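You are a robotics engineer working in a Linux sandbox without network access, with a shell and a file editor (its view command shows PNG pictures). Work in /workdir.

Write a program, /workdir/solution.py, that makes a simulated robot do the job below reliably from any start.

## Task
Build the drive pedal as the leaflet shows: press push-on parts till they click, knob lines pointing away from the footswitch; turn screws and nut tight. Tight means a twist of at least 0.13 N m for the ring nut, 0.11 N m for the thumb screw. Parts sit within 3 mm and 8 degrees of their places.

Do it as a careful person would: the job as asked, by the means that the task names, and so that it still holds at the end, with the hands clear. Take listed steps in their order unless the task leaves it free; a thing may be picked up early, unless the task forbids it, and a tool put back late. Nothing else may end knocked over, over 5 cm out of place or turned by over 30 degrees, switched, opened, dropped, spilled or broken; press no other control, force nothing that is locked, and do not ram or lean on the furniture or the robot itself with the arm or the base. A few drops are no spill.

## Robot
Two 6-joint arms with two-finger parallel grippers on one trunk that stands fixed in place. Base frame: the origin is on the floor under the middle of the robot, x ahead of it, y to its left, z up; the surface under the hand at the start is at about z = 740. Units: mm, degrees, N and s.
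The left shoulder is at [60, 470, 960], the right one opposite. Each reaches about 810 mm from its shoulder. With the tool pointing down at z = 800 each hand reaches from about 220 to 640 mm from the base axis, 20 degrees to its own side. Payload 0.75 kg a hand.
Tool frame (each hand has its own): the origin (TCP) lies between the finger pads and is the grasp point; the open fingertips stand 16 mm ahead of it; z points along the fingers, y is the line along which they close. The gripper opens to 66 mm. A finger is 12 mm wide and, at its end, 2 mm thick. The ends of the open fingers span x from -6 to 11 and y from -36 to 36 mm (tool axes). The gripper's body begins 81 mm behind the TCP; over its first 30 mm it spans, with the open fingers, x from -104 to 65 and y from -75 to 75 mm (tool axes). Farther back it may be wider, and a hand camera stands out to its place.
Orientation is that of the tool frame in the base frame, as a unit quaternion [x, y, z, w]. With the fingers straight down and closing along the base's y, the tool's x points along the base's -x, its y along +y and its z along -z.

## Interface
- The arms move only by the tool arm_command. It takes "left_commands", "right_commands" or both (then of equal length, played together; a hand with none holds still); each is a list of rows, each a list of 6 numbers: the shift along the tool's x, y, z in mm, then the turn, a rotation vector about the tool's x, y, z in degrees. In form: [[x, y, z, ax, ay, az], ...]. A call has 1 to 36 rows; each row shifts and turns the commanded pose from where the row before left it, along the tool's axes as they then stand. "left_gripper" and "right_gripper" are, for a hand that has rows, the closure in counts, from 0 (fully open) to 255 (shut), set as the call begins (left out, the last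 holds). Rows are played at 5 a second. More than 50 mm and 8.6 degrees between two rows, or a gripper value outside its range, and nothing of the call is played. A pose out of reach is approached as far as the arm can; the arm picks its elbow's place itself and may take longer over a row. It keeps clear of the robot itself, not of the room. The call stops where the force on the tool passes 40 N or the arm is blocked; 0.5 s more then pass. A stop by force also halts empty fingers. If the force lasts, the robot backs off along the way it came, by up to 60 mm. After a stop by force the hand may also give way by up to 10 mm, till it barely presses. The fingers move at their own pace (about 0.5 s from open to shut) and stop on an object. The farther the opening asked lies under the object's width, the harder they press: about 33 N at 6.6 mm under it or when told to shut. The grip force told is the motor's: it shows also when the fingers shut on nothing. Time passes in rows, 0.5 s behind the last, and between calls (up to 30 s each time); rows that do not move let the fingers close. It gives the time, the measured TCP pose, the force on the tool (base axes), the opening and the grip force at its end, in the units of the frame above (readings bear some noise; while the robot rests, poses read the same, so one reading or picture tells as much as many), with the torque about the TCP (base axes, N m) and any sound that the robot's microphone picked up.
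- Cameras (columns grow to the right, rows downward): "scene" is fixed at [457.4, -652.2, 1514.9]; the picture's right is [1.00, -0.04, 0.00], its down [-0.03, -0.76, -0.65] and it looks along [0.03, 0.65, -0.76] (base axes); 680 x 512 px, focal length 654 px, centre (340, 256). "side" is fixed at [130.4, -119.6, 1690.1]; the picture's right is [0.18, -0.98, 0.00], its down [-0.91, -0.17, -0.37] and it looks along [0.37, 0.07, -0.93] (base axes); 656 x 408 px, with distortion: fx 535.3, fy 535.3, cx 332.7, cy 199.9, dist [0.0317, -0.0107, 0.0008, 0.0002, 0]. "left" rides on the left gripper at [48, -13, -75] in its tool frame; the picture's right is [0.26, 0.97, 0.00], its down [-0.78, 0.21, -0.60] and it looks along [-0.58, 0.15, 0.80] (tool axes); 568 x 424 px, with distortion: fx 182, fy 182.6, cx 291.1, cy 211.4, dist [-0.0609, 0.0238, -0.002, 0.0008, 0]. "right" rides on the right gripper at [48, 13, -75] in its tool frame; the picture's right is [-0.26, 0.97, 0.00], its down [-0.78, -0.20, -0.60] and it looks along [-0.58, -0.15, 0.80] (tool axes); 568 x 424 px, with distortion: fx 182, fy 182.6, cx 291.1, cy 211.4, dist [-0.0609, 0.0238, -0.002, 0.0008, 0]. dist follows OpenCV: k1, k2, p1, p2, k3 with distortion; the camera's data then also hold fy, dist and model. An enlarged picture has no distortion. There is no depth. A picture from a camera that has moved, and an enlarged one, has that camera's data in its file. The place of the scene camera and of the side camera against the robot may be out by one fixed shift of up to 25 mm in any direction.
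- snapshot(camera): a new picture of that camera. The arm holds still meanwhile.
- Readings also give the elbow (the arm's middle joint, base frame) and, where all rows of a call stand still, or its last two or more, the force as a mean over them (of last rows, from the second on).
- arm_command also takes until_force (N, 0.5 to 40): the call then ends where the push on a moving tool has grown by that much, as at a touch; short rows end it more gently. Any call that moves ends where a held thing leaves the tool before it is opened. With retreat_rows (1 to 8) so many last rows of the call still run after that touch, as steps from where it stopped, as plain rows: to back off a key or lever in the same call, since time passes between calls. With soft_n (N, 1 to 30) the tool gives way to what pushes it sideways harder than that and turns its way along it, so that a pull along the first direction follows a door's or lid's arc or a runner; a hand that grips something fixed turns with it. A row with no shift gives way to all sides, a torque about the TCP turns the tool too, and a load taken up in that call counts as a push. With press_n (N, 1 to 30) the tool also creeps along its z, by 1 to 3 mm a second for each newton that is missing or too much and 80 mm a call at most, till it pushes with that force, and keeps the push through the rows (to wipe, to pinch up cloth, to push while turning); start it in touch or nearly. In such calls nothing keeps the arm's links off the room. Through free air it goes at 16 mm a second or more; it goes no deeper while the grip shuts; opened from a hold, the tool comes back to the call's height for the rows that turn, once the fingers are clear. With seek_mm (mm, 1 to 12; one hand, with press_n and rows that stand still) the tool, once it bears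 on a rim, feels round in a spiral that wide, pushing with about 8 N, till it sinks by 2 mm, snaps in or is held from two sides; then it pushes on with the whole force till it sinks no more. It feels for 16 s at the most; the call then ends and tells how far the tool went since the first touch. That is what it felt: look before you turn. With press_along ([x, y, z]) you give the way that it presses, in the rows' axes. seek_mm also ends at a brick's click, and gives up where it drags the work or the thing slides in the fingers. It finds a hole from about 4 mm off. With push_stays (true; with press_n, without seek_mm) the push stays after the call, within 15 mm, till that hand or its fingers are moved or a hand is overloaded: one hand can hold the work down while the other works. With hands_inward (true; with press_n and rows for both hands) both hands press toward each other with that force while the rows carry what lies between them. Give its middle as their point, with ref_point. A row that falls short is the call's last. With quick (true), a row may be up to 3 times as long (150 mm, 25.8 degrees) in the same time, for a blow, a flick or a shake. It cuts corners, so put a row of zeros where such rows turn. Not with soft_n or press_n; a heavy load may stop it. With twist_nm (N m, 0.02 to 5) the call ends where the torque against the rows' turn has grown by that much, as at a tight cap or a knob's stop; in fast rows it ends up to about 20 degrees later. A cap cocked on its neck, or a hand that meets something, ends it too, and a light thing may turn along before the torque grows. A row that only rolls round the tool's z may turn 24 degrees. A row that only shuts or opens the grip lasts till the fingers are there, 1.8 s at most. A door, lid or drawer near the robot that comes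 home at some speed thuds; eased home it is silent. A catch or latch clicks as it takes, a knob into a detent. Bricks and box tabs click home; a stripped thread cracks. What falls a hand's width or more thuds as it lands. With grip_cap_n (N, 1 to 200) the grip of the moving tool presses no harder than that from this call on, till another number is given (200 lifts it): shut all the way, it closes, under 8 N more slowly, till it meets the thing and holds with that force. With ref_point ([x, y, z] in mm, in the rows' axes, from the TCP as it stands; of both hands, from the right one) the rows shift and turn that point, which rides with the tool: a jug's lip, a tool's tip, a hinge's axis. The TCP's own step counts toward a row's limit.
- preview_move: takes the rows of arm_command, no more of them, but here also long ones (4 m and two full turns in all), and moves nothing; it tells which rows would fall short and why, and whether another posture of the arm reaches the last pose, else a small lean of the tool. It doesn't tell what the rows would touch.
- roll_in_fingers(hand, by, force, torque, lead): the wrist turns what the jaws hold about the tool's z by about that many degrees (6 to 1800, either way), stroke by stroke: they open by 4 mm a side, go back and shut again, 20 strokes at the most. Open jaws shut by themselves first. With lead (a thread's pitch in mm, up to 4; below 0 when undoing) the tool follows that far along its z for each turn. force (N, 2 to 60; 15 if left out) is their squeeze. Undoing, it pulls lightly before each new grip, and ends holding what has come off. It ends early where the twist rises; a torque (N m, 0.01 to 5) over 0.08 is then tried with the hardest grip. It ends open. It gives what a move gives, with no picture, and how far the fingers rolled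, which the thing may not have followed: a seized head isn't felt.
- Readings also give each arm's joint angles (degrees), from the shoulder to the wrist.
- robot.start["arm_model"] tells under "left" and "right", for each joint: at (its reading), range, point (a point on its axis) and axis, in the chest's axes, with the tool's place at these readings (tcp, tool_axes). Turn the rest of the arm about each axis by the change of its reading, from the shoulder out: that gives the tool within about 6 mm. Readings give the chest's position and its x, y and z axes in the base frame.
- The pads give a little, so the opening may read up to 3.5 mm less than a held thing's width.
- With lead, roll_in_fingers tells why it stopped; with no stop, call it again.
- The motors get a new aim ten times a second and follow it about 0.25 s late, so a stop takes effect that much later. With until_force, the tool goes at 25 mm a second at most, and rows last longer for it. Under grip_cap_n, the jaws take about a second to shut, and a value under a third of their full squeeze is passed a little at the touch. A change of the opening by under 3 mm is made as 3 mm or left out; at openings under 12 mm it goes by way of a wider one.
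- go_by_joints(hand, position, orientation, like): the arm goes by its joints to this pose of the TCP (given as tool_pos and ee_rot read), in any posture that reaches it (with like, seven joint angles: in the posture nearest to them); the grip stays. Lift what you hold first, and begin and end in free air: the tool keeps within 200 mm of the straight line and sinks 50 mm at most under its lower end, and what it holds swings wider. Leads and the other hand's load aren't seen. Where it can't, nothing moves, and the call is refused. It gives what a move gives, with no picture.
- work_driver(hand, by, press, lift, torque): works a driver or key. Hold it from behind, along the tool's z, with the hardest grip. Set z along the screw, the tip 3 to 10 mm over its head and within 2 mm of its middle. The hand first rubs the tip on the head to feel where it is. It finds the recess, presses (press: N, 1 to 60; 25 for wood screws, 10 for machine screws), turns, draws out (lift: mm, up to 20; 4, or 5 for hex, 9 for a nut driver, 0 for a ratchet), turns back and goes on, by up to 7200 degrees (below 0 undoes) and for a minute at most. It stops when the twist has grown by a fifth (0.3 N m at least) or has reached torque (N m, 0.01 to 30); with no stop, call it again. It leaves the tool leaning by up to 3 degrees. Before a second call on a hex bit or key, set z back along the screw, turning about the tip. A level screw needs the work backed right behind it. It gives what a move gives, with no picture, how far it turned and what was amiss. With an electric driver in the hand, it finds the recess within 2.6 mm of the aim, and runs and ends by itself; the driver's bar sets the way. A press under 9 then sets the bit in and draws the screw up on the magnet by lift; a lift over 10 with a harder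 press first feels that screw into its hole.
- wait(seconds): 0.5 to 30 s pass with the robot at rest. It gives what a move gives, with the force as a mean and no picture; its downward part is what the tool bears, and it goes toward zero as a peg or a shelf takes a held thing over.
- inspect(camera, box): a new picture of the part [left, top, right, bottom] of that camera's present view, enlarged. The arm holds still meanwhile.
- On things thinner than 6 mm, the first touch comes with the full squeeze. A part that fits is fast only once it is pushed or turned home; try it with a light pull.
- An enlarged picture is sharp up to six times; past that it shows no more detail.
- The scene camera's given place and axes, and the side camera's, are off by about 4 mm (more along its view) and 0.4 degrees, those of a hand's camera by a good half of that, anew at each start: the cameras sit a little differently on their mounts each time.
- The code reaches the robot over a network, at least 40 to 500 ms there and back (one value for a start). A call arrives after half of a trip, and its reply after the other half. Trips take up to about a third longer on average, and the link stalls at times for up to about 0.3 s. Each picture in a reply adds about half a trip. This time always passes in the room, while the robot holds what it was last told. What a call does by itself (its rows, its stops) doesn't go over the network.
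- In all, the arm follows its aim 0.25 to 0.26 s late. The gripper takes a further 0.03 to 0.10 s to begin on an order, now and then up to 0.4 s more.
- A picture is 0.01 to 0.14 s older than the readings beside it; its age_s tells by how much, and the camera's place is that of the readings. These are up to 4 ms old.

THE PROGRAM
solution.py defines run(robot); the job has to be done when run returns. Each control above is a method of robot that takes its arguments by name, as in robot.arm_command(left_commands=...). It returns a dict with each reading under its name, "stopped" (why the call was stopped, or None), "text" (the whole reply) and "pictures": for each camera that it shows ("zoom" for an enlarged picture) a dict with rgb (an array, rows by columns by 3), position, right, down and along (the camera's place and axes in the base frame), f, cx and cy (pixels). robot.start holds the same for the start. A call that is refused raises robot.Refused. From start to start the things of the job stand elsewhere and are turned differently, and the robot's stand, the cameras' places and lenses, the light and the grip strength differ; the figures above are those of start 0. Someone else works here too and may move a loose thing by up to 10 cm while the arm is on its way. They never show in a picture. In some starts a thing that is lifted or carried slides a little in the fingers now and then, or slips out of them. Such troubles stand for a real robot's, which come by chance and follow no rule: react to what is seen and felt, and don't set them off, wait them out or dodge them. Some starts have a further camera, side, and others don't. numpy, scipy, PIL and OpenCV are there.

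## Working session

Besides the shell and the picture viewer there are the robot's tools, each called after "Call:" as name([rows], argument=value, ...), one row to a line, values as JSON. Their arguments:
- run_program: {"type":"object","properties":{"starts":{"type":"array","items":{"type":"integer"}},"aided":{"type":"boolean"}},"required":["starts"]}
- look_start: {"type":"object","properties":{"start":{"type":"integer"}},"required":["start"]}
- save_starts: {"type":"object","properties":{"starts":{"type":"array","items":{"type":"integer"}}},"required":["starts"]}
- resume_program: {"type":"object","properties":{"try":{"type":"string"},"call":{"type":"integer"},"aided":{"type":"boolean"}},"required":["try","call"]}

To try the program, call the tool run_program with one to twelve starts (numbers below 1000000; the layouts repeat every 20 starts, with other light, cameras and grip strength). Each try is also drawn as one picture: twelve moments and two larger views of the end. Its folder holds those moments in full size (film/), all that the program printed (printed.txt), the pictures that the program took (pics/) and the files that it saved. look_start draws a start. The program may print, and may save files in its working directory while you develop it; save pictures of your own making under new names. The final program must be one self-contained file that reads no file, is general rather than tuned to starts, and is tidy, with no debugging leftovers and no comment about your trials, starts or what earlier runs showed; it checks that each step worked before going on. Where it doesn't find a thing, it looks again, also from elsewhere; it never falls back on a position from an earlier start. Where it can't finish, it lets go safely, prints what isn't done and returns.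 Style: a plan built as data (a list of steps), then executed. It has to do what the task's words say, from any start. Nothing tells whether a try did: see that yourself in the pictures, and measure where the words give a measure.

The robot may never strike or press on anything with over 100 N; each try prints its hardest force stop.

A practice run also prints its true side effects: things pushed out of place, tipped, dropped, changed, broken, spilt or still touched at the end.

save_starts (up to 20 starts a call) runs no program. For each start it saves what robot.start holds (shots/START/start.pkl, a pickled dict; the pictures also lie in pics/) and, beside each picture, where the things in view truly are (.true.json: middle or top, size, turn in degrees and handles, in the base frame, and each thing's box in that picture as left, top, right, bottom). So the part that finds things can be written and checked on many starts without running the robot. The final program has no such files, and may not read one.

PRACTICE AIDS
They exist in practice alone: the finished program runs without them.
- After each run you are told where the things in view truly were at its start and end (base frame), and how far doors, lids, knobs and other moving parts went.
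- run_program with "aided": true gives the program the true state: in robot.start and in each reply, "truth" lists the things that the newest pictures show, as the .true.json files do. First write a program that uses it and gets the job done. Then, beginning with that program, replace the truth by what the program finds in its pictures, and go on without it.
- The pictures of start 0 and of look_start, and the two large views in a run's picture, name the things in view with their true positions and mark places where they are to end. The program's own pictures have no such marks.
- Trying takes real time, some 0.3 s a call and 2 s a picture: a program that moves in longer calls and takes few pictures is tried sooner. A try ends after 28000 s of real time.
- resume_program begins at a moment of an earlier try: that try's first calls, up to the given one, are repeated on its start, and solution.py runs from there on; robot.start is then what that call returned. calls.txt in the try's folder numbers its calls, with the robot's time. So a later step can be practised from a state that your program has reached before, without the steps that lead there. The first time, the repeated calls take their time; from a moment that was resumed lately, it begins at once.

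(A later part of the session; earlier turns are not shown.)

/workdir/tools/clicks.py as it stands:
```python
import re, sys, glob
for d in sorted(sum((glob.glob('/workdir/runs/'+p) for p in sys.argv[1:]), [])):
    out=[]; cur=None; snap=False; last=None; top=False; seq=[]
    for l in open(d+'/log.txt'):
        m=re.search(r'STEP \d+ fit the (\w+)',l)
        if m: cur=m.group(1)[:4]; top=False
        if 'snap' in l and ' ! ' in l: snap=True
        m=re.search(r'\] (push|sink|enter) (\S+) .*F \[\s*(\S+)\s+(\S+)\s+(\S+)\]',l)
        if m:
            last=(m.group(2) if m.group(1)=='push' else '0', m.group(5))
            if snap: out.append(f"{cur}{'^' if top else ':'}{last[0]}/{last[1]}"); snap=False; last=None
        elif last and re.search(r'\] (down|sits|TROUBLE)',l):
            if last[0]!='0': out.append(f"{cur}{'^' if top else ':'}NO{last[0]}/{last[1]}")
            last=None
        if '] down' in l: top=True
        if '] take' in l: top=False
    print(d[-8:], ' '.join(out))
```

Call:
run_program(starts=[127,128,129,130,131,132,133,135,136,137,138,139])

```text
start 127: the program ran to its end; ended at 4101 s after 1820 calls; force stops 2, the hardest at 42 N; side effects: none; picture: runs/054_start127/film.png
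truly, at the start (base frame, mm): block battery middle [434.0, 211.0, 757.0], turned -36.0 degrees; circuit board middle [562.0, 152.0, 779.0], turned 96.0 degrees; pedal shell middle [530.0, 40.0, 766.0], turned -90.0 degrees; nylon washer middle [545.0, -150.0, 758.0], turned -90.0 degrees; transistor middle [654.0, -213.0, 745.0], turned 45.0 degrees; transistor middle [587.0, -260.0, 753.0], turned -93.0 degrees; transistor middle [527.0, -270.0, 753.0], turned 4.0 degrees; blue capacitor middle [660.0, -104.0, 745.0], turned -90.0 degrees; yellow capacitor middle [615.0, -282.0, 766.0], turned -90.0 degrees; red lamp middle [595.0, -329.0, 753.0], turned -16.0 degrees; ring nut middle [545.0, -205.0, 761.0], turned -90.0 degrees; footswitch cap middle [462.0, -197.0, 755.0], turned 76.0 degrees; pointer knob middle [341.0, -133.0, 748.0], turned 51.0 degrees; pointer knob middle [349.0, -305.0, 748.0], turned 175.0 degrees; pointer knob middle [388.0, -315.0, 748.0], turned 9.0 degrees; thumb screw middle [576.0, -207.0, 757.0], turned 87.0 degrees
truly, at the end (base frame, mm): block battery middle [466.0, -61.0, 764.0], turned -90.0 degrees; circuit board middle [543.0, -60.0, 787.0], turned -90.0 degrees; pedal shell middle [529.0, -60.0, 773.0], turned -90.0 degrees; nylon washer middle [494.0, -61.0, 791.0], turned 10.0 degrees; transistor middle [542.0, -78.0, 774.0], turned 12.0 degrees; transistor middle [542.0, -42.0, 774.0], turned -150.0 degrees; blue capacitor middle [517.0, -42.0, 775.0], turned 90.0 degrees; yellow capacitor middle [517.0, -78.0, 775.0], turned 90.0 degrees; red lamp middle [517.0, -60.0, 779.0], turned -105.0 degrees; ring nut middle [494.0, -60.0, 797.0], turned 129.0 degrees; footswitch cap middle [494.0, -60.0, 810.0], turned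 -58.0 degrees; pointer knob middle [590.0, -75.0, 800.0], turned -88.0 degrees; pointer knob middle [590.0, -46.0, 800.0], turned -89.0 degrees; pointer knob middle [569.0, -61.0, 800.0], turned -89.0 degrees; thumb screw middle [618.0, -61.0, 761.0], turned -127.0 degrees; thumb screw middle [438.0, -60.0, 761.0], turned -167.0 degrees
built; troubles 2

start 128: the program ran to its end; ended at 4724 s after 2107 calls; force stops 3, the hardest at 42 N; side effects: none; picture: runs/054_start128/film.png
truly, at the start (base frame, mm): block battery middle [396.0, 172.0, 753.0], turned 139.0 degrees; circuit board middle [530.0, 126.0, 781.0], turned -90.0 degrees; pedal shell middle [530.0, 40.0, 766.0], turned -90.0 degrees; nylon washer middle [545.0, -150.0, 758.0], turned -90.0 degrees; transistor middle [534.0, -136.0, 753.0], turned 86.0 degrees; transistor middle [578.0, -145.0, 753.0], turned 116.0 degrees; transistor middle [641.0, -267.0, 753.0], turned 55.0 degrees; blue capacitor middle [664.0, -139.0, 745.0], turned -2.0 degrees; yellow capacitor middle [659.0, -298.0, 745.0], turned 2.0 degrees; red lamp middle [585.0, -313.0, 753.0], turned -130.0 degrees; ring nut middle [545.0, -205.0, 761.0], turned -90.0 degrees; footswitch cap middle [409.0, -193.0, 751.0], turned 82.0 degrees; pointer knob middle [323.0, -199.0, 748.0], turned 147.0 degrees; pointer knob middle [428.0, -333.0, 757.0], turned -51.0 degrees; pointer knob middle [367.0, -247.0, 748.0], turned 136.0 degrees; thumb screw middle [664.0, -219.0, 748.0], turned 33.0 degrees
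truly, at the end (base frame, mm): block battery middle [467.0, -61.0, 764.0], turned -90.0 degrees; circuit board middle [545.0, -61.0, 787.0], turned -90.0 degrees; pedal shell middle [530.0, -61.0, 773.0], turned -90.0 degrees; nylon washer middle [496.0, -61.0, 791.0], turned 45.0 degrees; transistor middle [543.0, -61.0, 774.0], turned -20.0 degrees; transistor middle [543.0, -79.0, 774.0], turned -139.0 degrees; transistor middle [543.0, -43.0, 774.0], turned -160.0 degrees; blue capacitor middle [518.0, -43.0, 775.0], turned -63.0 degrees; yellow capacitor middle [518.0, -79.0, 775.0], turned 105.0 degrees; red lamp middle [518.0, -61.0, 779.0], turned -163.0 degrees; ring nut middle [495.0, -61.0, 797.0], turned -27.0 degrees; footswitch cap middle [495.0, -61.0, 810.0], turned 111.0 degrees; pointer knob middle [570.0, -61.0, 800.0], turned -89.0 degrees; pointer knob middle [591.0, -47.0, 800.0], turned -89.0 degrees; pointer knob middle [591.0, -76.0, 800.0], turned -90.0 degrees; thumb screw middle [440.0, -61.0, 761.0], turned -98.0 degrees
built; troubles 10

start 129: the program ran to its end; ended at 4300 s after 2052 calls; force stops 0; side effects: none; picture: runs/054_start129/film.png
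truly, at the start (base frame, mm): block battery middle [399.0, 159.0, 754.0], turned 140.0 degrees; circuit board middle [569.0, 149.0, 781.0], turned 69.0 degrees; pedal shell middle [530.0, 40.0, 766.0], turned -90.0 degrees; nylon washer middle [545.0, -150.0, 758.0], turned -90.0 degrees; transistor middle [569.0, -153.0, 753.0], turned 119.0 degrees; transistor middle [664.0, -153.0, 744.0], turned -119.0 degrees; transistor middle [580.0, -274.0, 753.0], turned 99.0 degrees; blue capacitor middle [638.0, -130.0, 754.0], turned -81.0 degrees; yellow capacitor middle [615.0, -282.0, 766.0], turned -90.0 degrees; red lamp middle [586.0, -322.0, 753.0], turned -157.0 degrees; ring nut middle [545.0, -205.0, 761.0], turned -90.0 degrees; footswitch cap middle [326.0, -136.0, 746.0], turned 168.0 degrees; pointer knob middle [377.0, -117.0, 748.0], turned -57.0 degrees; pointer knob middle [420.0, -337.0, 757.0], turned -168.0 degrees; pointer knob middle [512.0, -394.0, 748.0], turned -64.0 degrees; thumb screw middle [693.0, -248.0, 748.0], turned 172.0 degrees
truly, at the end (base frame, mm): block battery middle [466.0, -59.0, 764.0], turned -91.0 degrees; circuit board middle [544.0, -61.0, 787.0], turned -91.0 degrees; pedal shell middle [530.0, -60.0, 773.0], turned -91.0 degrees; nylon washer middle [495.0, -59.0, 791.0], turned 176.0 degrees; transistor middle [543.0, -42.0, 774.0], turned -101.0 degrees; transistor middle [543.0, -78.0, 774.0], turned -151.0 degrees; transistor middle [543.0, -60.0, 774.0], turned -30.0 degrees; blue capacitor middle [518.0, -42.0, 775.0], turned 149.0 degrees; yellow capacitor middle [518.0, -78.0, 775.0], turned 59.0 degrees; red lamp middle [518.0, -60.0, 779.0], turned -105.0 degrees; ring nut middle [495.0, -59.0, 797.0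], turned 153.0 degrees; footswitch cap middle [495.0, -59.0, 810.0], turned 6.0 degrees; pointer knob middle [591.0, -76.0, 800.0], turned -93.0 degrees; pointer knob middle [570.0, -61.0, 800.0], turned -93.0 degrees; pointer knob middle [591.0, -47.0, 800.0], turned -91.0 degrees; thumb screw middle [439.0, -58.0, 761.0], turned -43.0 degrees
built; troubles 1

start 130: the program ran to its end; ended at 4379 s after 2202 calls; force stops 0; side effects: none; picture: runs/054_start130/film.png
truly, at the start (base frame, mm): block battery middle [421.0, 126.0, 757.0], turned 122.0 degrees; circuit board middle [530.0, 76.0, 781.0], turned -90.0 degrees; pedal shell middle [530.0, -10.0, 766.0], turned -90.0 degrees; nylon washer middle [545.0, -200.0, 758.0], turned -90.0 degrees; transistor middle [526.0, -197.0, 753.0], turned 168.0 degrees; transistor middle [627.0, 39.0, 753.0], turned -166.0 degrees; transistor middle [709.0, -318.0, 745.0], turned -94.0 degrees; blue capacitor middle [658.0, -96.0, 745.0], turned -75.0 degrees; yellow capacitor middle [579.0, -369.0, 754.0], turned -118.0 degrees; red lamp middle [615.0, -370.0, 770.0], turned -90.0 degrees; ring nut middle [545.0, -255.0, 761.0], turned -90.0 degrees; footswitch cap middle [432.0, -246.0, 755.0], turned -139.0 degrees; pointer knob middle [338.0, -187.0, 748.0], turned -159.0 degrees; pointer knob middle [494.0, -438.0, 748.0], turned 30.0 degrees; pointer knob middle [439.0, -320.0, 757.0], turned 140.0 degrees; thumb screw middle [576.0, -313.0, 757.0], turned 110.0 degrees
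truly, at the end (base frame, mm): block battery middle [464.0, -113.0, 764.0], turned -90.0 degrees; circuit board middle [542.0, -114.0, 787.0], turned -90.0 degrees; pedal shell middle [527.0, -114.0, 773.0], turned -90.0 degrees; nylon washer middle [492.0, -114.0, 791.0], turned 128.0 degrees; transistor middle [540.0, -114.0, 774.0], turned 2.0 degrees; transistor middle [540.0, -96.0, 774.0], turned -133.0 degrees; transistor middle [540.0, -132.0, 774.0], turned -48.0 degrees; blue capacitor middle [515.0, -96.0, 775.0], turned 90.0 degrees; yellow capacitor middle [515.0, -132.0, 775.0], turned -28.0 degrees; red lamp middle [515.0, -114.0, 779.0], turned 169.0 degrees; ring nut middle [492.0, -114.0, 797.0], turned 153.0 degrees; footswitch cap middle [492.0, -114.0, 810.0], turned -96.0 degrees; pointer knob middle [567.0, -114.0, 800.0], turned -90.0 degrees; pointer knob middle [588.0, -129.0, 800.0], turned -89.0 degrees; pointer knob middle [588.0, -100.0, 800.0], turned -90.0 degrees; thumb screw middle [616.0, -114.0, 761.0], turned 173.0 degrees
built; troubles 3

start 131: the program ran to its end; ended at 3653 s after 1803 calls; force stops 0; side effects: none; picture: runs/054_start131/film.png
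truly, at the start (base frame, mm): block battery middle [424.0, 192.0, 757.0], turned -92.0 degrees; circuit board middle [530.0, 126.0, 781.0], turned -90.0 degrees; pedal shell middle [530.0, 40.0, 766.0], turned -90.0 degrees; nylon washer middle [545.0, -150.0, 758.0], turned -90.0 degrees; transistor middle [591.0, -276.0, 753.0], turned 6.0 degrees; transistor middle [655.0, -146.0, 745.0], turned -173.0 degrees; transistor middle [589.0, -119.0, 753.0], turned 60.0 degrees; blue capacitor middle [683.0, -260.0, 745.0], turned 72.0 degrees; yellow capacitor middle [615.0, -282.0, 766.0], turned -90.0 degrees; red lamp middle [615.0, -320.0, 770.0], turned -90.0 degrees; ring nut middle [545.0, -205.0, 761.0], turned -90.0 degrees; footswitch cap middle [425.0, -163.0, 755.0], turned -66.0 degrees; pointer knob middle [396.0, -121.0, 749.0], turned 89.0 degrees; pointer knob middle [434.0, -308.0, 757.0], turned -122.0 degrees; pointer knob middle [438.0, -416.0, 748.0], turned 148.0 degrees; thumb screw middle [675.0, -214.0, 748.0], turned -140.0 degrees
truly, at the end (base frame, mm): block battery middle [466.0, -62.0, 764.0], turned -90.0 degrees; circuit board middle [544.0, -62.0, 787.0], turned -90.0 degrees; pedal shell middle [529.0, -61.0, 773.0], turned -90.0 degrees; nylon washer middle [494.0, -61.0, 791.0], turned 15.0 degrees; transistor middle [542.0, -80.0, 774.0], turned 0.0 degrees; transistor middle [542.0, -44.0, 774.0], turned 104.0 degrees; transistor middle [542.0, -62.0, 774.0], turned -135.0 degrees; blue capacitor middle [517.0, -44.0, 775.0], turned -150.0 degrees; yellow capacitor middle [517.0, -80.0, 775.0], turned -29.0 degrees; red lamp middle [517.0, -62.0, 779.0], turned -136.0 degrees; ring nut middle [494.0, -62.0, 797.0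], turned -126.0 degrees; footswitch cap middle [494.0, -62.0, 810.0], turned 70.0 degrees; pointer knob middle [569.0, -62.0, 800.0], turned -93.0 degrees; pointer knob middle [590.0, -47.0, 800.0], turned -89.0 degrees; pointer knob middle [590.0, -76.0, 800.0], turned -92.0 degrees; thumb screw middle [618.0, -61.0, 761.0], turned 147.0 degrees
built; troubles 1

start 132: the program ran to its end; ended at 4073 s after 1881 calls; force stops 0; side effects: none; picture: runs/054_start132/film.png
truly, at the start (base frame, mm): block battery middle [397.0, 193.0, 752.0], turned 78.0 degrees; circuit board middle [530.0, 126.0, 781.0], turned -90.0 degrees; pedal shell middle [530.0, 40.0, 766.0], turned -90.0 degrees; nylon washer middle [545.0, -150.0, 758.0], turned -90.0 degrees; transistor middle [538.0, -176.0, 754.0], turned -56.0 degrees; transistor middle [575.0, -226.0, 754.0], turned 80.0 degrees; transistor middle [534.0, -135.0, 754.0], turned -138.0 degrees; blue capacitor middle [545.0, -233.0, 754.0], turned 155.0 degrees; yellow capacitor middle [638.0, -293.0, 754.0], turned 129.0 degrees; red lamp middle [573.0, -303.0, 753.0], turned 53.0 degrees; ring nut middle [545.0, -205.0, 761.0], turned -90.0 degrees; footswitch cap middle [359.0, -178.0, 746.0], turned -31.0 degrees; pointer knob middle [432.0, -158.0, 757.0], turned -106.0 degrees; pointer knob middle [299.0, -300.0, 748.0], turned 48.0 degrees; pointer knob middle [481.0, -241.0, 757.0], turned -38.0 degrees; thumb screw middle [643.0, -161.0, 757.0], turned 68.0 degrees
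truly, at the end (base frame, mm): block battery middle [464.0, -63.0, 764.0], turned -90.0 degrees; circuit board middle [542.0, -63.0, 787.0], turned -91.0 degrees; pedal shell middle [527.0, -63.0, 773.0], turned -90.0 degrees; nylon washer middle [493.0, -63.0, 791.0], turned -158.0 degrees; transistor middle [541.0, -81.0, 774.0], turned 30.0 degrees; transistor middle [541.0, -63.0, 774.0], turned -123.0 degrees; transistor middle [541.0, -45.0, 774.0], turned 70.0 degrees; blue capacitor middle [516.0, -44.0, 775.0], turned 48.0 degrees; yellow capacitor middle [516.0, -80.0, 775.0], turned -96.0 degrees; red lamp middle [516.0, -62.0, 779.0], turned -72.0 degrees; ring nut middle [493.0, -62.0, 797.0], turned -74.0 degrees; footswitch cap middle [493.0, -62.0, 810.0], turned 105.0 degrees; pointer knob middle [568.0, -63.0, 800.0], turned -90.0 degrees; pointer knob middle [589.0, -78.0, 800.0], turned -92.0 degrees; pointer knob middle [589.0, -49.0, 800.0], turned -90.0 degrees; thumb screw middle [437.0, -62.0, 761.0], turned -75.0 degrees
built; troubles 2

start 133: the program ran to its end; ended at 3420 s after 1643 calls; force stops 0; side effects: none; picture: runs/054_start133/film.png
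truly, at the start (base frame, mm): block battery middle [405.0, 161.0, 755.0], turned -140.0 degrees; circuit board middle [518.0, 159.0, 779.0], turned 81.0 degrees; pedal shell middle [530.0, 40.0, 766.0], turned -90.0 degrees; nylon washer middle [545.0, -150.0, 758.0], turned -90.0 degrees; transistor middle [540.0, -173.0, 753.0], turned -6.0 degrees; transistor middle [575.0, -279.0, 753.0], turned -26.0 degrees; transistor middle [692.0, -245.0, 745.0], turned 47.0 degrees; blue capacitor middle [597.0, -174.0, 754.0], turned -2.0 degrees; yellow capacitor middle [653.0, -338.0, 745.0], turned 165.0 degrees; red lamp middle [615.0, -320.0, 770.0], turned -90.0 degrees; ring nut middle [545.0, -205.0, 761.0], turned -90.0 degrees; footswitch cap middle [339.0, -108.0, 746.0], turned -18.0 degrees; pointer knob middle [448.0, -144.0, 757.0], turned 68.0 degrees; pointer knob middle [448.0, -258.0, 757.0], turned -139.0 degrees; pointer knob middle [394.0, -317.0, 749.0], turned -89.0 degrees; thumb screw middle [646.0, -189.0, 757.0], turned -134.0 degrees
truly, at the end (base frame, mm): block battery middle [466.0, -62.0, 764.0], turned -90.0 degrees; circuit board middle [543.0, -62.0, 787.0], turned -90.0 degrees; pedal shell middle [529.0, -62.0, 773.0], turned -90.0 degrees; nylon washer middle [494.0, -62.0, 791.0], turned 130.0 degrees; transistor middle [542.0, -62.0, 774.0], turned -152.0 degrees; transistor middle [542.0, -44.0, 774.0], turned 10.0 degrees; transistor middle [542.0, -80.0, 774.0], turned -90.0 degrees; blue capacitor middle [517.0, -44.0, 775.0], turned 119.0 degrees; yellow capacitor middle [517.0, -80.0, 775.0], turned -150.0 degrees; red lamp middle [517.0, -62.0, 779.0], turned 179.0 degrees; ring nut middle [494.0, -62.0, 797.0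], turned -146.0 degrees; footswitch cap middle [494.0, -62.0, 810.0], turned -63.0 degrees; pointer knob middle [590.0, -48.0, 800.0], turned -88.0 degrees; pointer knob middle [569.0, -62.0, 800.0], turned -93.0 degrees; pointer knob middle [590.0, -77.0, 800.0], turned -90.0 degrees; thumb screw middle [438.0, -62.0, 761.0], turned -154.0 degrees
built; troubles 0

start 135: the program ran to its end; ended at 5192 s after 2428 calls; force stops 0; side effects: none; picture: runs/054_start135/film.png
truly, at the start (base frame, mm): block battery middle [358.0, 32.0, 748.0], turned -13.0 degrees; circuit board middle [547.0, 108.0, 779.0], turned 69.0 degrees; pedal shell middle [530.0, -10.0, 766.0], turned -90.0 degrees; nylon washer middle [545.0, -200.0, 758.0], turned -90.0 degrees; transistor middle [696.0, -297.0, 745.0], turned 104.0 degrees; transistor middle [567.0, -322.0, 753.0], turned -108.0 degrees; transistor middle [578.0, -59.0, 753.0], turned -140.0 degrees; blue capacitor middle [643.0, -231.0, 754.0], turned -86.0 degrees; yellow capacitor middle [615.0, -332.0, 766.0], turned -90.0 degrees; red lamp middle [521.0, -349.0, 753.0], turned -28.0 degrees; ring nut middle [545.0, -255.0, 761.0], turned -90.0 degrees; footswitch cap middle [443.0, -238.0, 755.0], turned 65.0 degrees; pointer knob middle [505.0, -225.0, 757.0], turned 71.0 degrees; pointer knob middle [506.0, -379.0, 757.0], turned 97.0 degrees; pointer knob middle [426.0, -351.0, 757.0], turned -21.0 degrees; thumb screw middle [571.0, -183.0, 757.0], turned -45.0 degrees
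truly, at the end (base frame, mm): block battery middle [466.0, -109.0, 764.0], turned -91.0 degrees; circuit board middle [544.0, -110.0, 787.0], turned -91.0 degrees; pedal shell middle [529.0, -110.0, 773.0], turned -91.0 degrees; nylon washer middle [495.0, -110.0, 791.0], turned 130.0 degrees; transistor middle [543.0, -110.0, 774.0], turned -92.0 degrees; transistor middle [543.0, -92.0, 774.0], turned 89.0 degrees; blue capacitor middle [518.0, -92.0, 775.0], turned 179.0 degrees; yellow capacitor middle [517.0, -128.0, 775.0], turned -134.0 degrees; red lamp middle [518.0, -110.0, 779.0], turned -16.0 degrees; ring nut middle [495.0, -109.0, 797.0], turned -163.0 degrees; footswitch cap middle [495.0, -109.0, 810.0], turned -102.0 degrees; pointer knob middle [570.0, -111.0, 800.0], turned -91.0 degrees; pointer knob middle [590.0, -126.0, 800.0], turned -92.0 degrees; pointer knob middle [591.0, -97.0, 800.0], turned -91.0 degrees; thumb screw middle [439.0, -108.0, 761.0], turned 100.0 degrees; thumb screw middle [619.0, -111.0, 761.0], turned -101.0 degrees
built; troubles 6

start 136: the program ran to its end; ended at 3676 s after 1701 calls; force stops 3, the hardest at 48 N; side effects: none; picture: runs/054_start136/film.png
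truly, at the start (base frame, mm): block battery middle [348.0, 26.0, 748.0], turned 109.0 degrees; circuit board middle [530.0, 126.0, 781.0], turned -90.0 degrees; pedal shell middle [530.0, 40.0, 766.0], turned -90.0 degrees; nylon washer middle [545.0, -150.0, 758.0], turned -90.0 degrees; transistor middle [572.0, -220.0, 754.0], turned 162.0 degrees; transistor middle [658.0, -192.0, 745.0], turned 56.0 degrees; transistor middle [656.0, -265.0, 745.0], turned -163.0 degrees; blue capacitor middle [568.0, -172.0, 754.0], turned 158.0 degrees; yellow capacitor middle [615.0, -282.0, 766.0], turned -90.0 degrees; red lamp middle [520.0, -295.0, 753.0], turned -87.0 degrees; ring nut middle [545.0, -205.0, 761.0], turned -90.0 degrees; footswitch cap middle [361.0, -185.0, 746.0], turned 50.0 degrees; pointer knob middle [431.0, -190.0, 757.0], turned -173.0 degrees; pointer knob middle [355.0, -348.0, 748.0], turned -130.0 degrees; pointer knob middle [505.0, -242.0, 757.0], turned -161.0 degrees; thumb screw middle [525.0, -159.0, 757.0], turned 85.0 degrees
truly, at the end (base frame, mm): block battery middle [466.0, -61.0, 764.0], turned -91.0 degrees; circuit board middle [543.0, -62.0, 787.0], turned -91.0 degrees; pedal shell middle [529.0, -62.0, 773.0], turned -91.0 degrees; nylon washer middle [494.0, -62.0, 791.0], turned -156.0 degrees; transistor middle [543.0, -44.0, 774.0], turned -165.0 degrees; transistor middle [542.0, -80.0, 774.0], turned -93.0 degrees; transistor middle [542.0, -62.0, 774.0], turned -121.0 degrees; blue capacitor middle [518.0, -44.0, 775.0], turned 64.0 degrees; yellow capacitor middle [517.0, -80.0, 775.0], turned -166.0 degrees; red lamp middle [517.0, -62.0, 779.0], turned -166.0 degrees; ring nut middle [494.0, -61.0,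 797.0], turned 130.0 degrees; footswitch cap middle [494.0, -61.0, 810.0], turned 61.0 degrees; pointer knob middle [590.0, -49.0, 800.0], turned -91.0 degrees; pointer knob middle [569.0, -63.0, 800.0], turned -91.0 degrees; pointer knob middle [590.0, -78.0, 800.0], turned -93.0 degrees; thumb screw middle [618.0, -63.0, 761.0], turned 50.0 degrees
built; troubles 4

start 137: the program ran to its end; ended at 6653 s after 2843 calls; force stops 0; side effects: none; picture: runs/054_start137/film.png
truly, at the start (base frame, mm): block battery middle [395.0, 177.0, 753.0], turned 3.0 degrees; circuit board middle [571.0, 141.0, 781.0], turned 70.0 degrees; pedal shell middle [563.0, 25.0, 766.0], turned -93.0 degrees; nylon washer middle [545.0, -150.0, 758.0], turned -90.0 degrees; transistor middle [571.0, -234.0, 753.0], turned -141.0 degrees; transistor middle [574.0, -126.0, 753.0], turned 104.0 degrees; transistor middle [588.0, -211.0, 753.0], turned 101.0 degrees; blue capacitor middle [516.0, -273.0, 754.0], turned -159.0 degrees; yellow capacitor middle [565.0, -288.0, 754.0], turned 145.0 degrees; red lamp middle [615.0, -320.0, 770.0], turned -90.0 degrees; ring nut middle [545.0, -205.0, 761.0], turned -90.0 degrees; footswitch cap middle [418.0, -166.0, 755.0], turned 94.0 degrees; pointer knob middle [369.0, -223.0, 748.0], turned 0.0 degrees; pointer knob middle [463.0, -289.0, 757.0], turned -105.0 degrees; pointer knob middle [405.0, -327.0, 748.0], turned -115.0 degrees; thumb screw middle [639.0, -131.0, 757.0], turned -101.0 degrees
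truly, at the end (base frame, mm): block battery middle [465.0, -64.0, 764.0], turned -90.0 degrees; circuit board middle [543.0, -63.0, 787.0], turned -90.0 degrees; pedal shell middle [529.0, -64.0, 773.0], turned -90.0 degrees; nylon washer middle [494.0, -63.0, 791.0], turned 59.0 degrees; transistor middle [542.0, -63.0, 774.0], turned -150.0 degrees; transistor middle [542.0, -81.0, 774.0], turned -78.0 degrees; transistor middle [542.0, -45.0, 774.0], turned -165.0 degrees; blue capacitor middle [517.0, -45.0, 775.0], turned 164.0 degrees; yellow capacitor middle [517.0, -81.0, 775.0], turned -58.0 degrees; red lamp middle [517.0, -63.0, 779.0], turned -165.0 degrees; ring nut middle [494.0, -63.0, 797.0], turned 90.0 degrees; footswitch cap middle [494.0, -63.0, 810.0], turned 47.0 degrees; pointer knob middle [569.0, -64.0, 800.0], turned -93.0 degrees; pointer knob middle [590.0, -49.0, 800.0], turned -88.0 degrees; pointer knob middle [590.0, -78.0, 800.0], turned -91.0 degrees; thumb screw middle [618.0, -63.0, 761.0], turned -175.0 degrees
built; troubles 8

start 138: the program ran to its end; ended at 3719 s after 1777 calls; force stops 0; side effects: none; picture: runs/054_start138/film.png
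truly, at the start (base frame, mm): block battery middle [347.0, 38.0, 748.0], turned -77.0 degrees; circuit board middle [569.0, 138.0, 781.0], turned -75.0 degrees; pedal shell middle [530.0, 40.0, 766.0], turned -90.0 degrees; nylon washer middle [545.0, -150.0, 758.0], turned -90.0 degrees; transistor middle [587.0, -198.0, 753.0], turned -4.0 degrees; transistor middle [663.0, -99.0, 744.0], turned -31.0 degrees; transistor middle [591.0, -124.0, 753.0], turned -6.0 degrees; blue capacitor middle [528.0, -130.0, 754.0], turned 13.0 degrees; yellow capacitor middle [695.0, -282.0, 745.0], turned -18.0 degrees; red lamp middle [591.0, -330.0, 753.0], turned -13.0 degrees; ring nut middle [545.0, -205.0, 761.0], turned -90.0 degrees; footswitch cap middle [501.0, -213.0, 755.0], turned 107.0 degrees; pointer knob middle [448.0, -181.0, 757.0], turned -178.0 degrees; pointer knob middle [314.0, -246.0, 748.0], turned -83.0 degrees; pointer knob middle [499.0, -261.0, 757.0], turned 25.0 degrees; thumb screw middle [665.0, -216.0, 748.0], turned -5.0 degrees
truly, at the end (base frame, mm): block battery middle [465.0, -61.0, 764.0], turned -90.0 degrees; circuit board middle [543.0, -61.0, 787.0], turned -90.0 degrees; pedal shell middle [528.0, -61.0, 773.0], turned -90.0 degrees; nylon washer middle [494.0, -61.0, 791.0], turned -57.0 degrees; transistor middle [542.0, -43.0, 774.0], turned 35.0 degrees; transistor middle [542.0, -61.0, 774.0], turned 90.0 degrees; transistor middle [542.0, -79.0, 774.0], turned -3.0 degrees; blue capacitor middle [517.0, -43.0, 775.0], turned 60.0 degrees; yellow capacitor middle [517.0, -79.0, 775.0], turned 135.0 degrees; red lamp middle [517.0, -61.0, 779.0], turned 165.0 degrees; ring nut middle [494.0, -61.0, 797.0], turned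 -88.0 degrees; footswitch cap middle [494.0, -61.0, 810.0], turned 107.0 degrees; pointer knob middle [590.0, -75.0, 800.0], turned -93.0 degrees; pointer knob middle [569.0, -61.0, 800.0], turned -91.0 degrees; pointer knob middle [590.0, -46.0, 800.0], turned -89.0 degrees; thumb screw middle [438.0, -61.0, 761.0], turned 58.0 degrees
built; troubles 1

start 139: the program ran to its end; ended at 4154 s after 1722 calls; force stops 0; side effects: none; picture: runs/054_start139/film.png
truly, at the start (base frame, mm): block battery middle [417.0, 142.0, 757.0], turned 11.0 degrees; circuit board middle [530.0, 126.0, 781.0], turned -90.0 degrees; pedal shell middle [501.0, 21.0, 766.0], turned 90.0 degrees; nylon washer middle [545.0, -150.0, 758.0], turned -90.0 degrees; transistor middle [660.0, -180.0, 745.0], turned -11.0 degrees; transistor middle [529.0, -122.0, 753.0], turned -62.0 degrees; transistor middle [673.0, -271.0, 745.0], turned -26.0 degrees; blue capacitor middle [584.0, -196.0, 754.0], turned 43.0 degrees; yellow capacitor middle [615.0, -282.0, 766.0], turned -90.0 degrees; red lamp middle [571.0, -291.0, 753.0], turned -33.0 degrees; ring nut middle [545.0, -205.0, 761.0], turned -90.0 degrees; footswitch cap middle [362.0, -215.0, 746.0], turned -73.0 degrees; pointer knob middle [357.0, -129.0, 748.0], turned 73.0 degrees; pointer knob middle [377.0, -284.0, 748.0], turned 127.0 degrees; pointer knob middle [440.0, -407.0, 748.0], turned 116.0 degrees; thumb screw middle [708.0, -279.0, 748.0], turned -70.0 degrees
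truly, at the end (base frame, mm): block battery middle [468.0, -60.0, 764.0], turned -91.0 degrees; circuit board middle [545.0, -61.0, 787.0], turned -91.0 degrees; pedal shell middle [531.0, -61.0, 773.0], turned -91.0 degrees; nylon washer middle [496.0, -60.0, 791.0], turned 168.0 degrees; transistor middle [544.0, -43.0, 774.0], turned 117.0 degrees; transistor middle [544.0, -61.0, 774.0], turned 150.0 degrees; transistor middle [543.0, -79.0, 774.0], turned -106.0 degrees; blue capacitor middle [519.0, -42.0, 775.0], turned 59.0 degrees; yellow capacitor middle [518.0, -78.0, 775.0], turned -151.0 degrees; red lamp middle [519.0, -60.0, 779.0], turned -42.0 degrees; ring nut middle [496.0, -60.0, 797.0], turned 168.0 degrees; footswitch cap middle [496.0, -60.0, 810.0], turned -5.0 degrees; pointer knob middle [592.0, -47.0, 800.0], turned -92.0 degrees; pointer knob middle [571.0, -61.0, 800.0], turned -89.0 degrees; pointer knob middle [592.0, -76.0, 800.0], turned -90.0 degrees; thumb screw middle [620.0, -62.0, 761.0], turned -105.0 degrees
built; troubles 0
```

```bash
cd /workdir; ls runs | grep -c 054; for d in runs/054_*; do echo "== $d $(tail -1 $d/log.txt | cut -d']' -f1)"; awk '/STEP/{s=$0; sub(/.*STEP /,"",s); split(s,a," "); st=a[1]} /TROUBLE/{t=$0; sub(/.*TROUBLE /,"",t); printf "  [%s] %s;", st, t} / ! /{ if ($0 !~ /None (a |the )?.*(snap|click)/) {t=$0; sub(/.* ! /,"",t); printf "  {%s: %s}", st, substr(t,1,70)} } END{print ""}' $d/log.txt; done
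```

```text
12
== runs/054_start127 [c1816 t4088 r6668 u358
  {7: arm_command stopped in row 9 (right hand): the force on the tool passe}  [7] the arm was stopped (stopped in row 9 (right hand): the force on the tool passed its limit at 42 N (the readings are from after the stop); the commanded pose is now the measured one);  {15: arm_command stopped in row 8 (right hand): the force on the tool passe}  [15] the arm was stopped (stopped in row 8 (right hand): the force on the tool passed its limit at 40 N (the readings are from after the stop); the commanded pose is now the measured one);
== runs/054_start128 [c2103 t4712 r7467 u386
  [7] the lamp is not home;  [7] the lamp is not home;  [7] the lamp is not home;  [7] the lamp is not home;  [7] the lamp is not home;  {7: arm_command stopped in row 6 (right hand): the force on the tool passe}  [7] the lamp is not home;  {7: arm_command stopped in row 6 (right hand): the force on the tool passe}  [7] the lamp is not home;  {7: arm_command stopped in row 6 (right hand): the force on the tool passe}  [16] the washer is not in its place;  [16] the washer is not in its place;  [16] the washer is not in its place;
== runs/054_start129 [c2048 t4288 r6625 u428
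  [15] the screw has slipped;
== runs/054_start130 [c2198 t4367 r8117 u379
  [13] the screw is not home;  {14: arm_command stopped in row 7 (left hand): the held thing left the tool}  [14] the arm was stopped (stopped in row 7 (left hand): the held thing left the tool; the commanded pose is now the measured one);  [15] the screw has slipped;
== runs/054_start131 [c1799 t3641 r6137 u339
  [13] the screw does not go in;
== runs/054_start132 [c1877 t4061 r6800 u410
  [1] the fingers did not get the battery;  {4: arm_command stopped in row 21 (right hand): the held thing left the to}  [4] the arm was stopped (stopped in row 21 (right hand): the held thing left the tool; the commanded pose is now the measured one);
== runs/054_start133 [c1639 t3409 r5926 u322

== runs/054_start135 [c2424 t5180 r9130 u646
  {1: arm_command stopped in row 36 (left hand): the held thing left the too}  [1] the arm was stopped (stopped in row 36 (left hand): the held thing left the tool; the commanded pose is now the measured one);  [13] the fingers did not get the screw;  {13: arm_command stopped in row 5 (right hand): the held thing left the too}  [13] the arm was stopped (stopped in row 5 (right hand): the held thing left the tool; the commanded pose is now the measured one);  [13] the fingers have lost the screw;  {13: arm_command stopped in row 7 (right hand): the held thing left the too}  [13] the arm was stopped (stopped in row 7 (right hand): the held thing left the tool; the commanded pose is now the measured one);  [15] the screw has slipped;
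== runs/054_start136 [c1697 t3664 r6259 u398
  {7: arm_command stopped in row 5 (right hand): the force on the tool passe}  [7] the arm was stopped (stopped in row 5 (right hand): the force on the tool passed its limit at 48 N (the readings are from after the stop); the commanded pose is now the measured one);  [7] the lamp cannot be gripped where it lies;  {7: arm_command stopped in row 9 (right hand): the force on the tool passe}  [7] the arm was stopped (stopped in row 9 (right hand): the force on the tool passed its limit at 45 N (the readings are from after the stop); the commanded pose is now the measured one);  {7: arm_command stopped in row 9 (right hand): the force on the tool passe}  [7] the arm was stopped (stopped in row 9 (right hand): the force on the tool passed its limit at 46 N (the readings are from after the stop); the commanded pose is now the measured one);
== runs/054_start137 [c2839 t6640 r11103 u882
  [2] the battery has slipped;  [13] the screw is not home;  [15] the screw has slipped;  [15] the screw has slipped;  [15] the screw has slipped;  [15] the screw has slipped;  [15] the screw has slipped;  [15] the screw has slipped;
== runs/054_start138 [c1773 t3707 r6244 u363
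  [15] the screw has slipped;
== runs/054_start139 [c1718 t4141 r6193 u344
```

```bash
cd /workdir; python3 tools/clicks.py '054_*' 2>&1 | sed 's/tran:[0-9]*\/[0-9]* //g'; grep -h "peaks" runs/054_*/log.txt | cut -d']' -f2- | sort | uniq -c | awk '{$1="";print}' | tr '\n' ';'
```

```text
start127 lamp:13/25 yell:4/14 blue:4/12 cap:NO25/24 cap^22/19 knob:25/29 knob:NO25/28 knob^22/26 knob:16/12
start128 tran:NO22/37 tran^7/15 lamp:NO22/36 lamp^16/16 lamp^NO28/39 lamp^NO28/37 lamp^NO25/36 lamp^NO28/36 lamp^NO25/35 lamp^NO28/34 lamp^NO28/35 yell:7/18 blue:7/12 cap:NO25/20 cap^25/29 knob:25/24 knob:7/11 knob:22/22
start129 lamp:7/14 yell:7/10 blue:7/15 cap:7/11 knob:19/23 knob:25/28 knob:25/25
start130 lamp:16/20 yell:4/14 blue:7/16 cap:NO25/21 cap^19/23 knob:7/11 knob:25/22 knob:25/27
start131 lamp:19/23 yell:7/11 blue:7/17 cap:13/16 knob:16/20 knob:22/25 knob:10/12
start132 tran:NO16/32 tran^10/14 lamp:7/17 yell:7/17 blue:7/16 cap:16/22 knob:19/18 knob:22/18 knob:10/12
start133 lamp:4/16 yell:4/13 blue:13/21 cap:19/18 knob:25/25 knob:NO25/24 knob^25/22 knob:NO25/25 knob^25/25
start135 lamp:7/18 yell:0/10 blue:7/15 cap:4/8 knob:22/26 knob:25/20 knob:25/25
start136 lamp:4/13 yell:7/12 blue:7/14 cap:NO22/23 cap^22/25 knob:22/26 knob:25/25 knob:7/14
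start137 lamp:22/28 yell:7/20 blue:10/18 cap:7/11 knob:19/18 knob:25/27 knob:22/20
start138 lamp:10/20 yell:0/12 blue:4/14 cap:NO22/22 cap^19/24 knob:19/21 knob:10/15 knob:22/27
start139 lamp:13/23 yell:4/10 blue:7/15 cap:NO25/21 cap^22/27 knob:19/17 knob:25/23 knob:NO25/24 knob^25/28
 peaks nut [0.32 0.32]; peaks nut [0.32 0.33]; peaks nut [0.33 0.31]; peaks nut [0.33 0.36]; peaks nut [0.35 0.34]; peaks nut [0.36 0.37]; peaks nut [0.36 0.38]; peaks nut [0.37 0.39]; peaks nut [0.38 0.35]; peaks nut [0.39 0.37]; peaks nut [0.39 0.38]; peaks nut [0.39 0.4 ]; peaks screw [0.16 0.19 0.2 ]; peaks screw [0.17 0.19 0.2 ]; peaks screw [0.17 0.21 0.21]; peaks screw [0.18 0.2 0.21]; peaks screw [0.19 0.2 ]; peaks screw [0.19 0.22 0.18 0.17 0.2 ]; peaks screw [0.19 0.24 0.22]; peaks screw [0.2 0.21]; peaks screw [0.21 0.19]; peaks screw [0.21 0.2 ]; peaks screw [0.21 0.22]; peaks screw [0.22 0.22]; peaks screw [0.22 0.25]; peaks screw [0.22 0.31]; peaks screw [0.23 0.16 0.22 0.2 ]; peaks screw [0.23 0.22]; peaks screw [0.24 0.23]; peaks screw [0.24 0.25]; peaks screw [0.25 0.24]; peaks screw [0.27 0.29]; peaks screw [0.28 0.28]; peaks screw [0.29 0.28];
```

```bash
cd /workdir; f=runs/054_start128/log.txt; a=$(grep -n "STEP 7 " $f | cut -d: -f1); b=$(grep -n "STEP 8 " $f | cut -d: -f1); sed -n "$a,${b}p" $f | grep -vE "push (4|7|10|13|19|25) " | cut -c1-150 | awk 'NR>8' | head -90
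```

```text
[c529 t1298 r2065 u177] gap 6.90 8
[c531 t1301 r2072 u177] v155 r mat:0.69/0.2 chi 2
[c531 t1301 r2073 u178] in hand [0. 0. 0. 0. 0. 0.]
[c533 t1309 r2083 u178] v156 r lamp:0.51/1.0 chi 1
[c533 t1309 r2084 u179] in hand [-0.22 -0.06 -0.06 -0.   -0.85 -0.38]
[c534 t1312 r2088 u179] set down [ 0.96 -0.5  -0.39  0.03 -0.09 -0.11]
[c538 t1319 r2097 u179] v157 r lamp:0.68/3.1 chi 3
[c540 t1325 r2102 u179] v158 r lamp:0.58/1.5 chi 7
[c540 t1325 r2102 u179] direct lamp 19.22
[c540 t1325 r2110 u187] by stopover 1 5.18
[c540 t1325 r2110 u187] take lamp right cost 5.18 z [1. 0. 0.] [ 0.    0.01 -1.  ] [0. 0. 8.] [ 558.28 -270.4   741.3 ]
[c542 t1339 r2120 u187] v159 r lamp:0.62/1.7 chi 10
[c546 t1347 r2127 u187] at grip [-0.35  0.66 -0.11  0.35  0.31 -0.31] [-0. -0.  0.]
[c547 t1349 r2128 u187] gap 6.90 8
[c549 t1351 r2132 u187] v160 r lamp:0.65/1.3 chi 2
[c549 t1351 r2132 u187] in hand [ 0.33 -0.1  -0.32 -0.01  0.96 -0.09]
[c551 t1354 r2135 u188] v161 r lamp:0.65/1.0 chi 1
[c551 t1354 r2135 u188] in hand [ 0.1  -0.   -0.17  0.    0.13 -0.08]
[c552 t1357 r2138 u188] set down [-1.24  0.01  0.7  -0.    0.31 -0.08]
[c556 t1364 r2145 u188] v162 r lamp:0.66/3.9 chi 3
[c558 t1370 r2151 u188] v163 r lamp:0.57/1.2 chi 3
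[c558 t1370 r2151 u188] direct lamp 6.29
[c558 t1370 r2151 u188] take lamp right cost 6.29 z [ 0.87  0.   -0.5 ] [-0.    0.51 -0.86] [-1.    0.    6.27] [ 561.53 -270.01  742.19]
[c561 t1380 r2159 u189] v164 r lamp:0.64/0.5 chi 3
[c565 t1388 r2165 u189] at grip [ 0.41  0.37 -0.02  0.   -0.09 -0.02] [ 0. -0.  0.]
[c566 t1389 r2166 u189] gap 6.90 8
[c568 t1392 r2170 u189] v165 r lamp:0.77/1.8 chi 10
[c568 t1392 r2170 u189] in hand [ 0.18 -0.02 -0.05  0.64 -7.63 -0.83]
[c571 t1405 r2187 u190] v166 r shell:0.88/0.6 board:0.50/0.4 lamp:0.72/0.8 chi 5
[c571 t1405 r2187 u190] in hand [-0.02 -0.02 -0.18  0.24 -0.29 -0.28]
[c575 t1411 r2195 u190] v167 r board:0.54/0.4 lamp:0.66/0.4 chi 2
[c575 t1411 r2195 u190] in hand [ 0.02 -0.01 -0.07  0.06 -0.23 -0.08]
[c575 t1411 r2195 u190] lined up [-0.02  0.07  0.31  0.19  0.07 -0.18]
[c576 t1413 r2200 u190] enter 4.60 3.50 [0.67 0.72 3.5  0.1  0.04 0.1 ] F [-6 -2  6] model [-6 -4 14]
[c577 t1415 r2209 u190] enter 4.60 1.95 [ 0.31  1.26  1.95  0.18 -0.19  0.3 ] F [-3 -1  5] model [-6 -3 13]
[c578 t1417 r2217 u190] sink 3 1.58 [ 0.45  0.31  1.58  0.12 -0.34  0.1 ] F [-6 -5 10] model [-13  -6  20]
[c583 t1427 r2259 u190] push 16 [ 1.27  0.89 -1.14 -0.94 -1.07  0.02] F [-9 -4 25] model [-14  -5  33]
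[c585 t1430 r2277 u190] push 22 [ 1.59  0.96 -1.74 -1.42 -1.16 -0.25] F [-10  -4  36] model [-19  -5  45]
[c586 t1432 r2286 u190] down (2.9712389111293636, -3.98499399807406e-05, 1.6577462611497193)
[c589 t1437 r2297 u191] v168 r shell:0.86/1.0 lamp:0.50/1.7 chi 5
[c589 t1437 r2297 u191] sits lamp 2.49 0.98 2.36 False
[c592 t1450 r2313 u191] v169 r board:0.53/1.4 chi 5
[c600 t1466 r2359 u192]   ! arm_command None snap
[c600 t1466 r2359 u192] push 16 [ 0.09  0.37  1.32  0.29 -0.27 -0.17] F [ 2  1 16] model [-7 -6 24]
[c603 t1470 r2369 u192] v170 r board:0.54/0.3 lamp:0.58/2.6 chi 10
[c603 t1470 r2369 u192] sits lamp 1.02 3.30 0.51 True
[c603 t1470 r2369 u192] TROUBLE the lamp is not home
[c608 t1484 r2381 u192] v171 r plate:0.73/1.7 board:0.58/0.6 lamp:0.46/2.3 chi 26
[c610 t1490 r2388 u193] v172 r plate:0.76/1.0 board:0.54/1.3 lamp:0.55/2.0 chi 46
[c610 t1490 r2388 u193] sits lamp 0.44 0.69 1.41 False
[c613 t1501 r2399 u193] v173 r plate:0.93/0.7 board:0.60/0.4 lamp:0.61/3.4 chi 13
[c621 t1516 r2440 u194] push 16 [ 0.25  0.2   1.7   0.11 -0.22  0.09] F [ 0  0 21] model [-4 -4 24]
[c623 t1520 r2458 u194] push 22 [ 0.17  0.14  1.57  0.21 -0.26  0.2 ] F [ 5  4 31] model [-9 -9 33]
[c625 t1524 r2473 u194] push 28 [ 0.19  0.1   1.38  0.3  -0.27  0.32] F [ 2  4 39] model [-13 -13  42]
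[c628 t1528 r2485 u194] v174 r plate:0.94/0.9 board:0.61/0.2 lamp:0.61/3.8 chi 12
[c629 t1528 r2487 u194] v175 r plate:0.94/0.7 board:0.60/0.2 lamp:0.61/3.3 chi 9
[c629 t1528 r2487 u194] sits lamp 0.15 1.18 0.57 False
[c629 t1528 r2487 u194] TROUBLE the lamp is not home
[c634 t1545 r2500 u195] v176 r plate:0.74/0.8 board:0.57/0.3 lamp:0.60/1.5 chi 8
[c636 t1552 r2507 u195] v177 r plate:0.79/0.9 board:0.54/0.8 lamp:0.59/1.7 chi 13
[c636 t1552 r2507 u195] sits lamp 0.06 0.63 0.11 False
[c638 t1556 r2512 u195] v178 r plate:0.92/0.9 board:0.59/0.4 lamp:0.68/2.2 chi 6
[c647 t1573 r2552 u195] push 16 [-0.82 -0.6   1.71  0.05 -0.08  0.03] F [ 1  1 19] model [-7 -7 25]
[c649 t1576 r2566 u196] push 22 [-0.87 -0.54  1.49  0.22 -0.06 -0.01] F [ 4  5 31] model [-12 -11  34]
[c651 t1580 r2579 u196] push 28 [-1.04 -0.63  1.47  0.2  -0.12 -0.24] F [ 5  3 37] model [-16 -15  43]
[c654 t1585 r2589 u196] v179 r plate:0.91/0.7 board:0.58/0.6 lamp:0.66/2.5 chi 5
[c655 t1585 r2591 u196] v180 r plate:0.91/0.8 board:0.59/0.4 lamp:0.67/2.1 chi 5
[c655 t1585 r2591 u196] sits lamp 0.01 1.07 0.18 False
[c655 t1585 r2591 u196] TROUBLE the lamp is not home
[c660 t1599 r2601 u197] v181 r plate:0.79/0.5 board:0.58/0.3 lamp:0.58/1.7 chi 4
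[c662 t1606 r2607 u197] v182 r plate:0.79/0.8 board:0.55/1.0 lamp:0.60/1.8 chi 10
[c662 t1606 r2607 u197] sits lamp 0.01 0.78 0.09 False
[c664 t1610 r2612 u197] v183 r plate:0.92/1.1 board:0.59/0.4 lamp:0.68/2.1 chi 6
[c671 t1623 r2651 u197] push 16 [-0.33 -0.32  1.76  0.08 -0.1   0.08] F [ 0  0 20] model [-5 -4 25]
[c673 t1627 r2664 u197] push 22 [-0.39 -0.34  1.66  0.1  -0.23  0.07] F [ 6  4 32] model [-10  -9  34]
[c677 t1634 r2681 u198] v184 r plate:0.89/0.9 board:0.59/0.5 lamp:0.67/2.2 chi 4
[c678 t1634 r2682 u198] v185 r plate:0.90/0.8 board:0.58/0.5 lamp:0.67/2.2 chi 4
[c678 t1634 r2682 u198] sits lamp 0.06 1.16 0.18 False
[c678 t1634 r2682 u198] TROUBLE the lamp is not home
[c683 t1646 r2692 u198] v186 r plate:0.77/0.5 board:0.58/0.5 lamp:0.52/1.7 chi 5
[c685 t1653 r2698 u199] v187 r plate:0.79/0.5 board:0.55/0.7 lamp:0.59/2.0 chi 18
[c685 t1653 r2698 u199] sits lamp 0.56 0.42 1.26 False
[c687 t1661 r2705 u199] v188 r plate:0.59/0.7 board:0.57/0.6 lamp:0.61/2.5 chi 17
[c694 t1674 r2744 u199] push 16 [ 0.3   0.7   1.49  0.24 -0.32  0.11] F [ 3  2 22] model [-5 -4 25]
[c696 t1678 r2758 u199] push 22 [ 0.18  0.58  1.36  0.3  -0.4  -0.06] F [ 0  0 27] model [-10 -10  34]
[c698 t1682 r2773 u199] push 28 [ 0.01  0.35  1.08  0.25 -0.36  0.23] F [ 4  5 36] model [-13 -13  43]
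[c701 t1686 r2784 u200] v189 r plate:0.51/0.3 board:0.58/0.5 lamp:0.60/2.3 chi 5
[c702 t1686 r2786 u200] v190 r plate:0.56/0.1 board:0.57/0.3 lamp:0.62/1.6 chi 3
[c702 t1686 r2786 u200] sits lamp 0.23 1.47 0.25 False
[c702 t1686 r2786 u200] TROUBLE the lamp is not home
```

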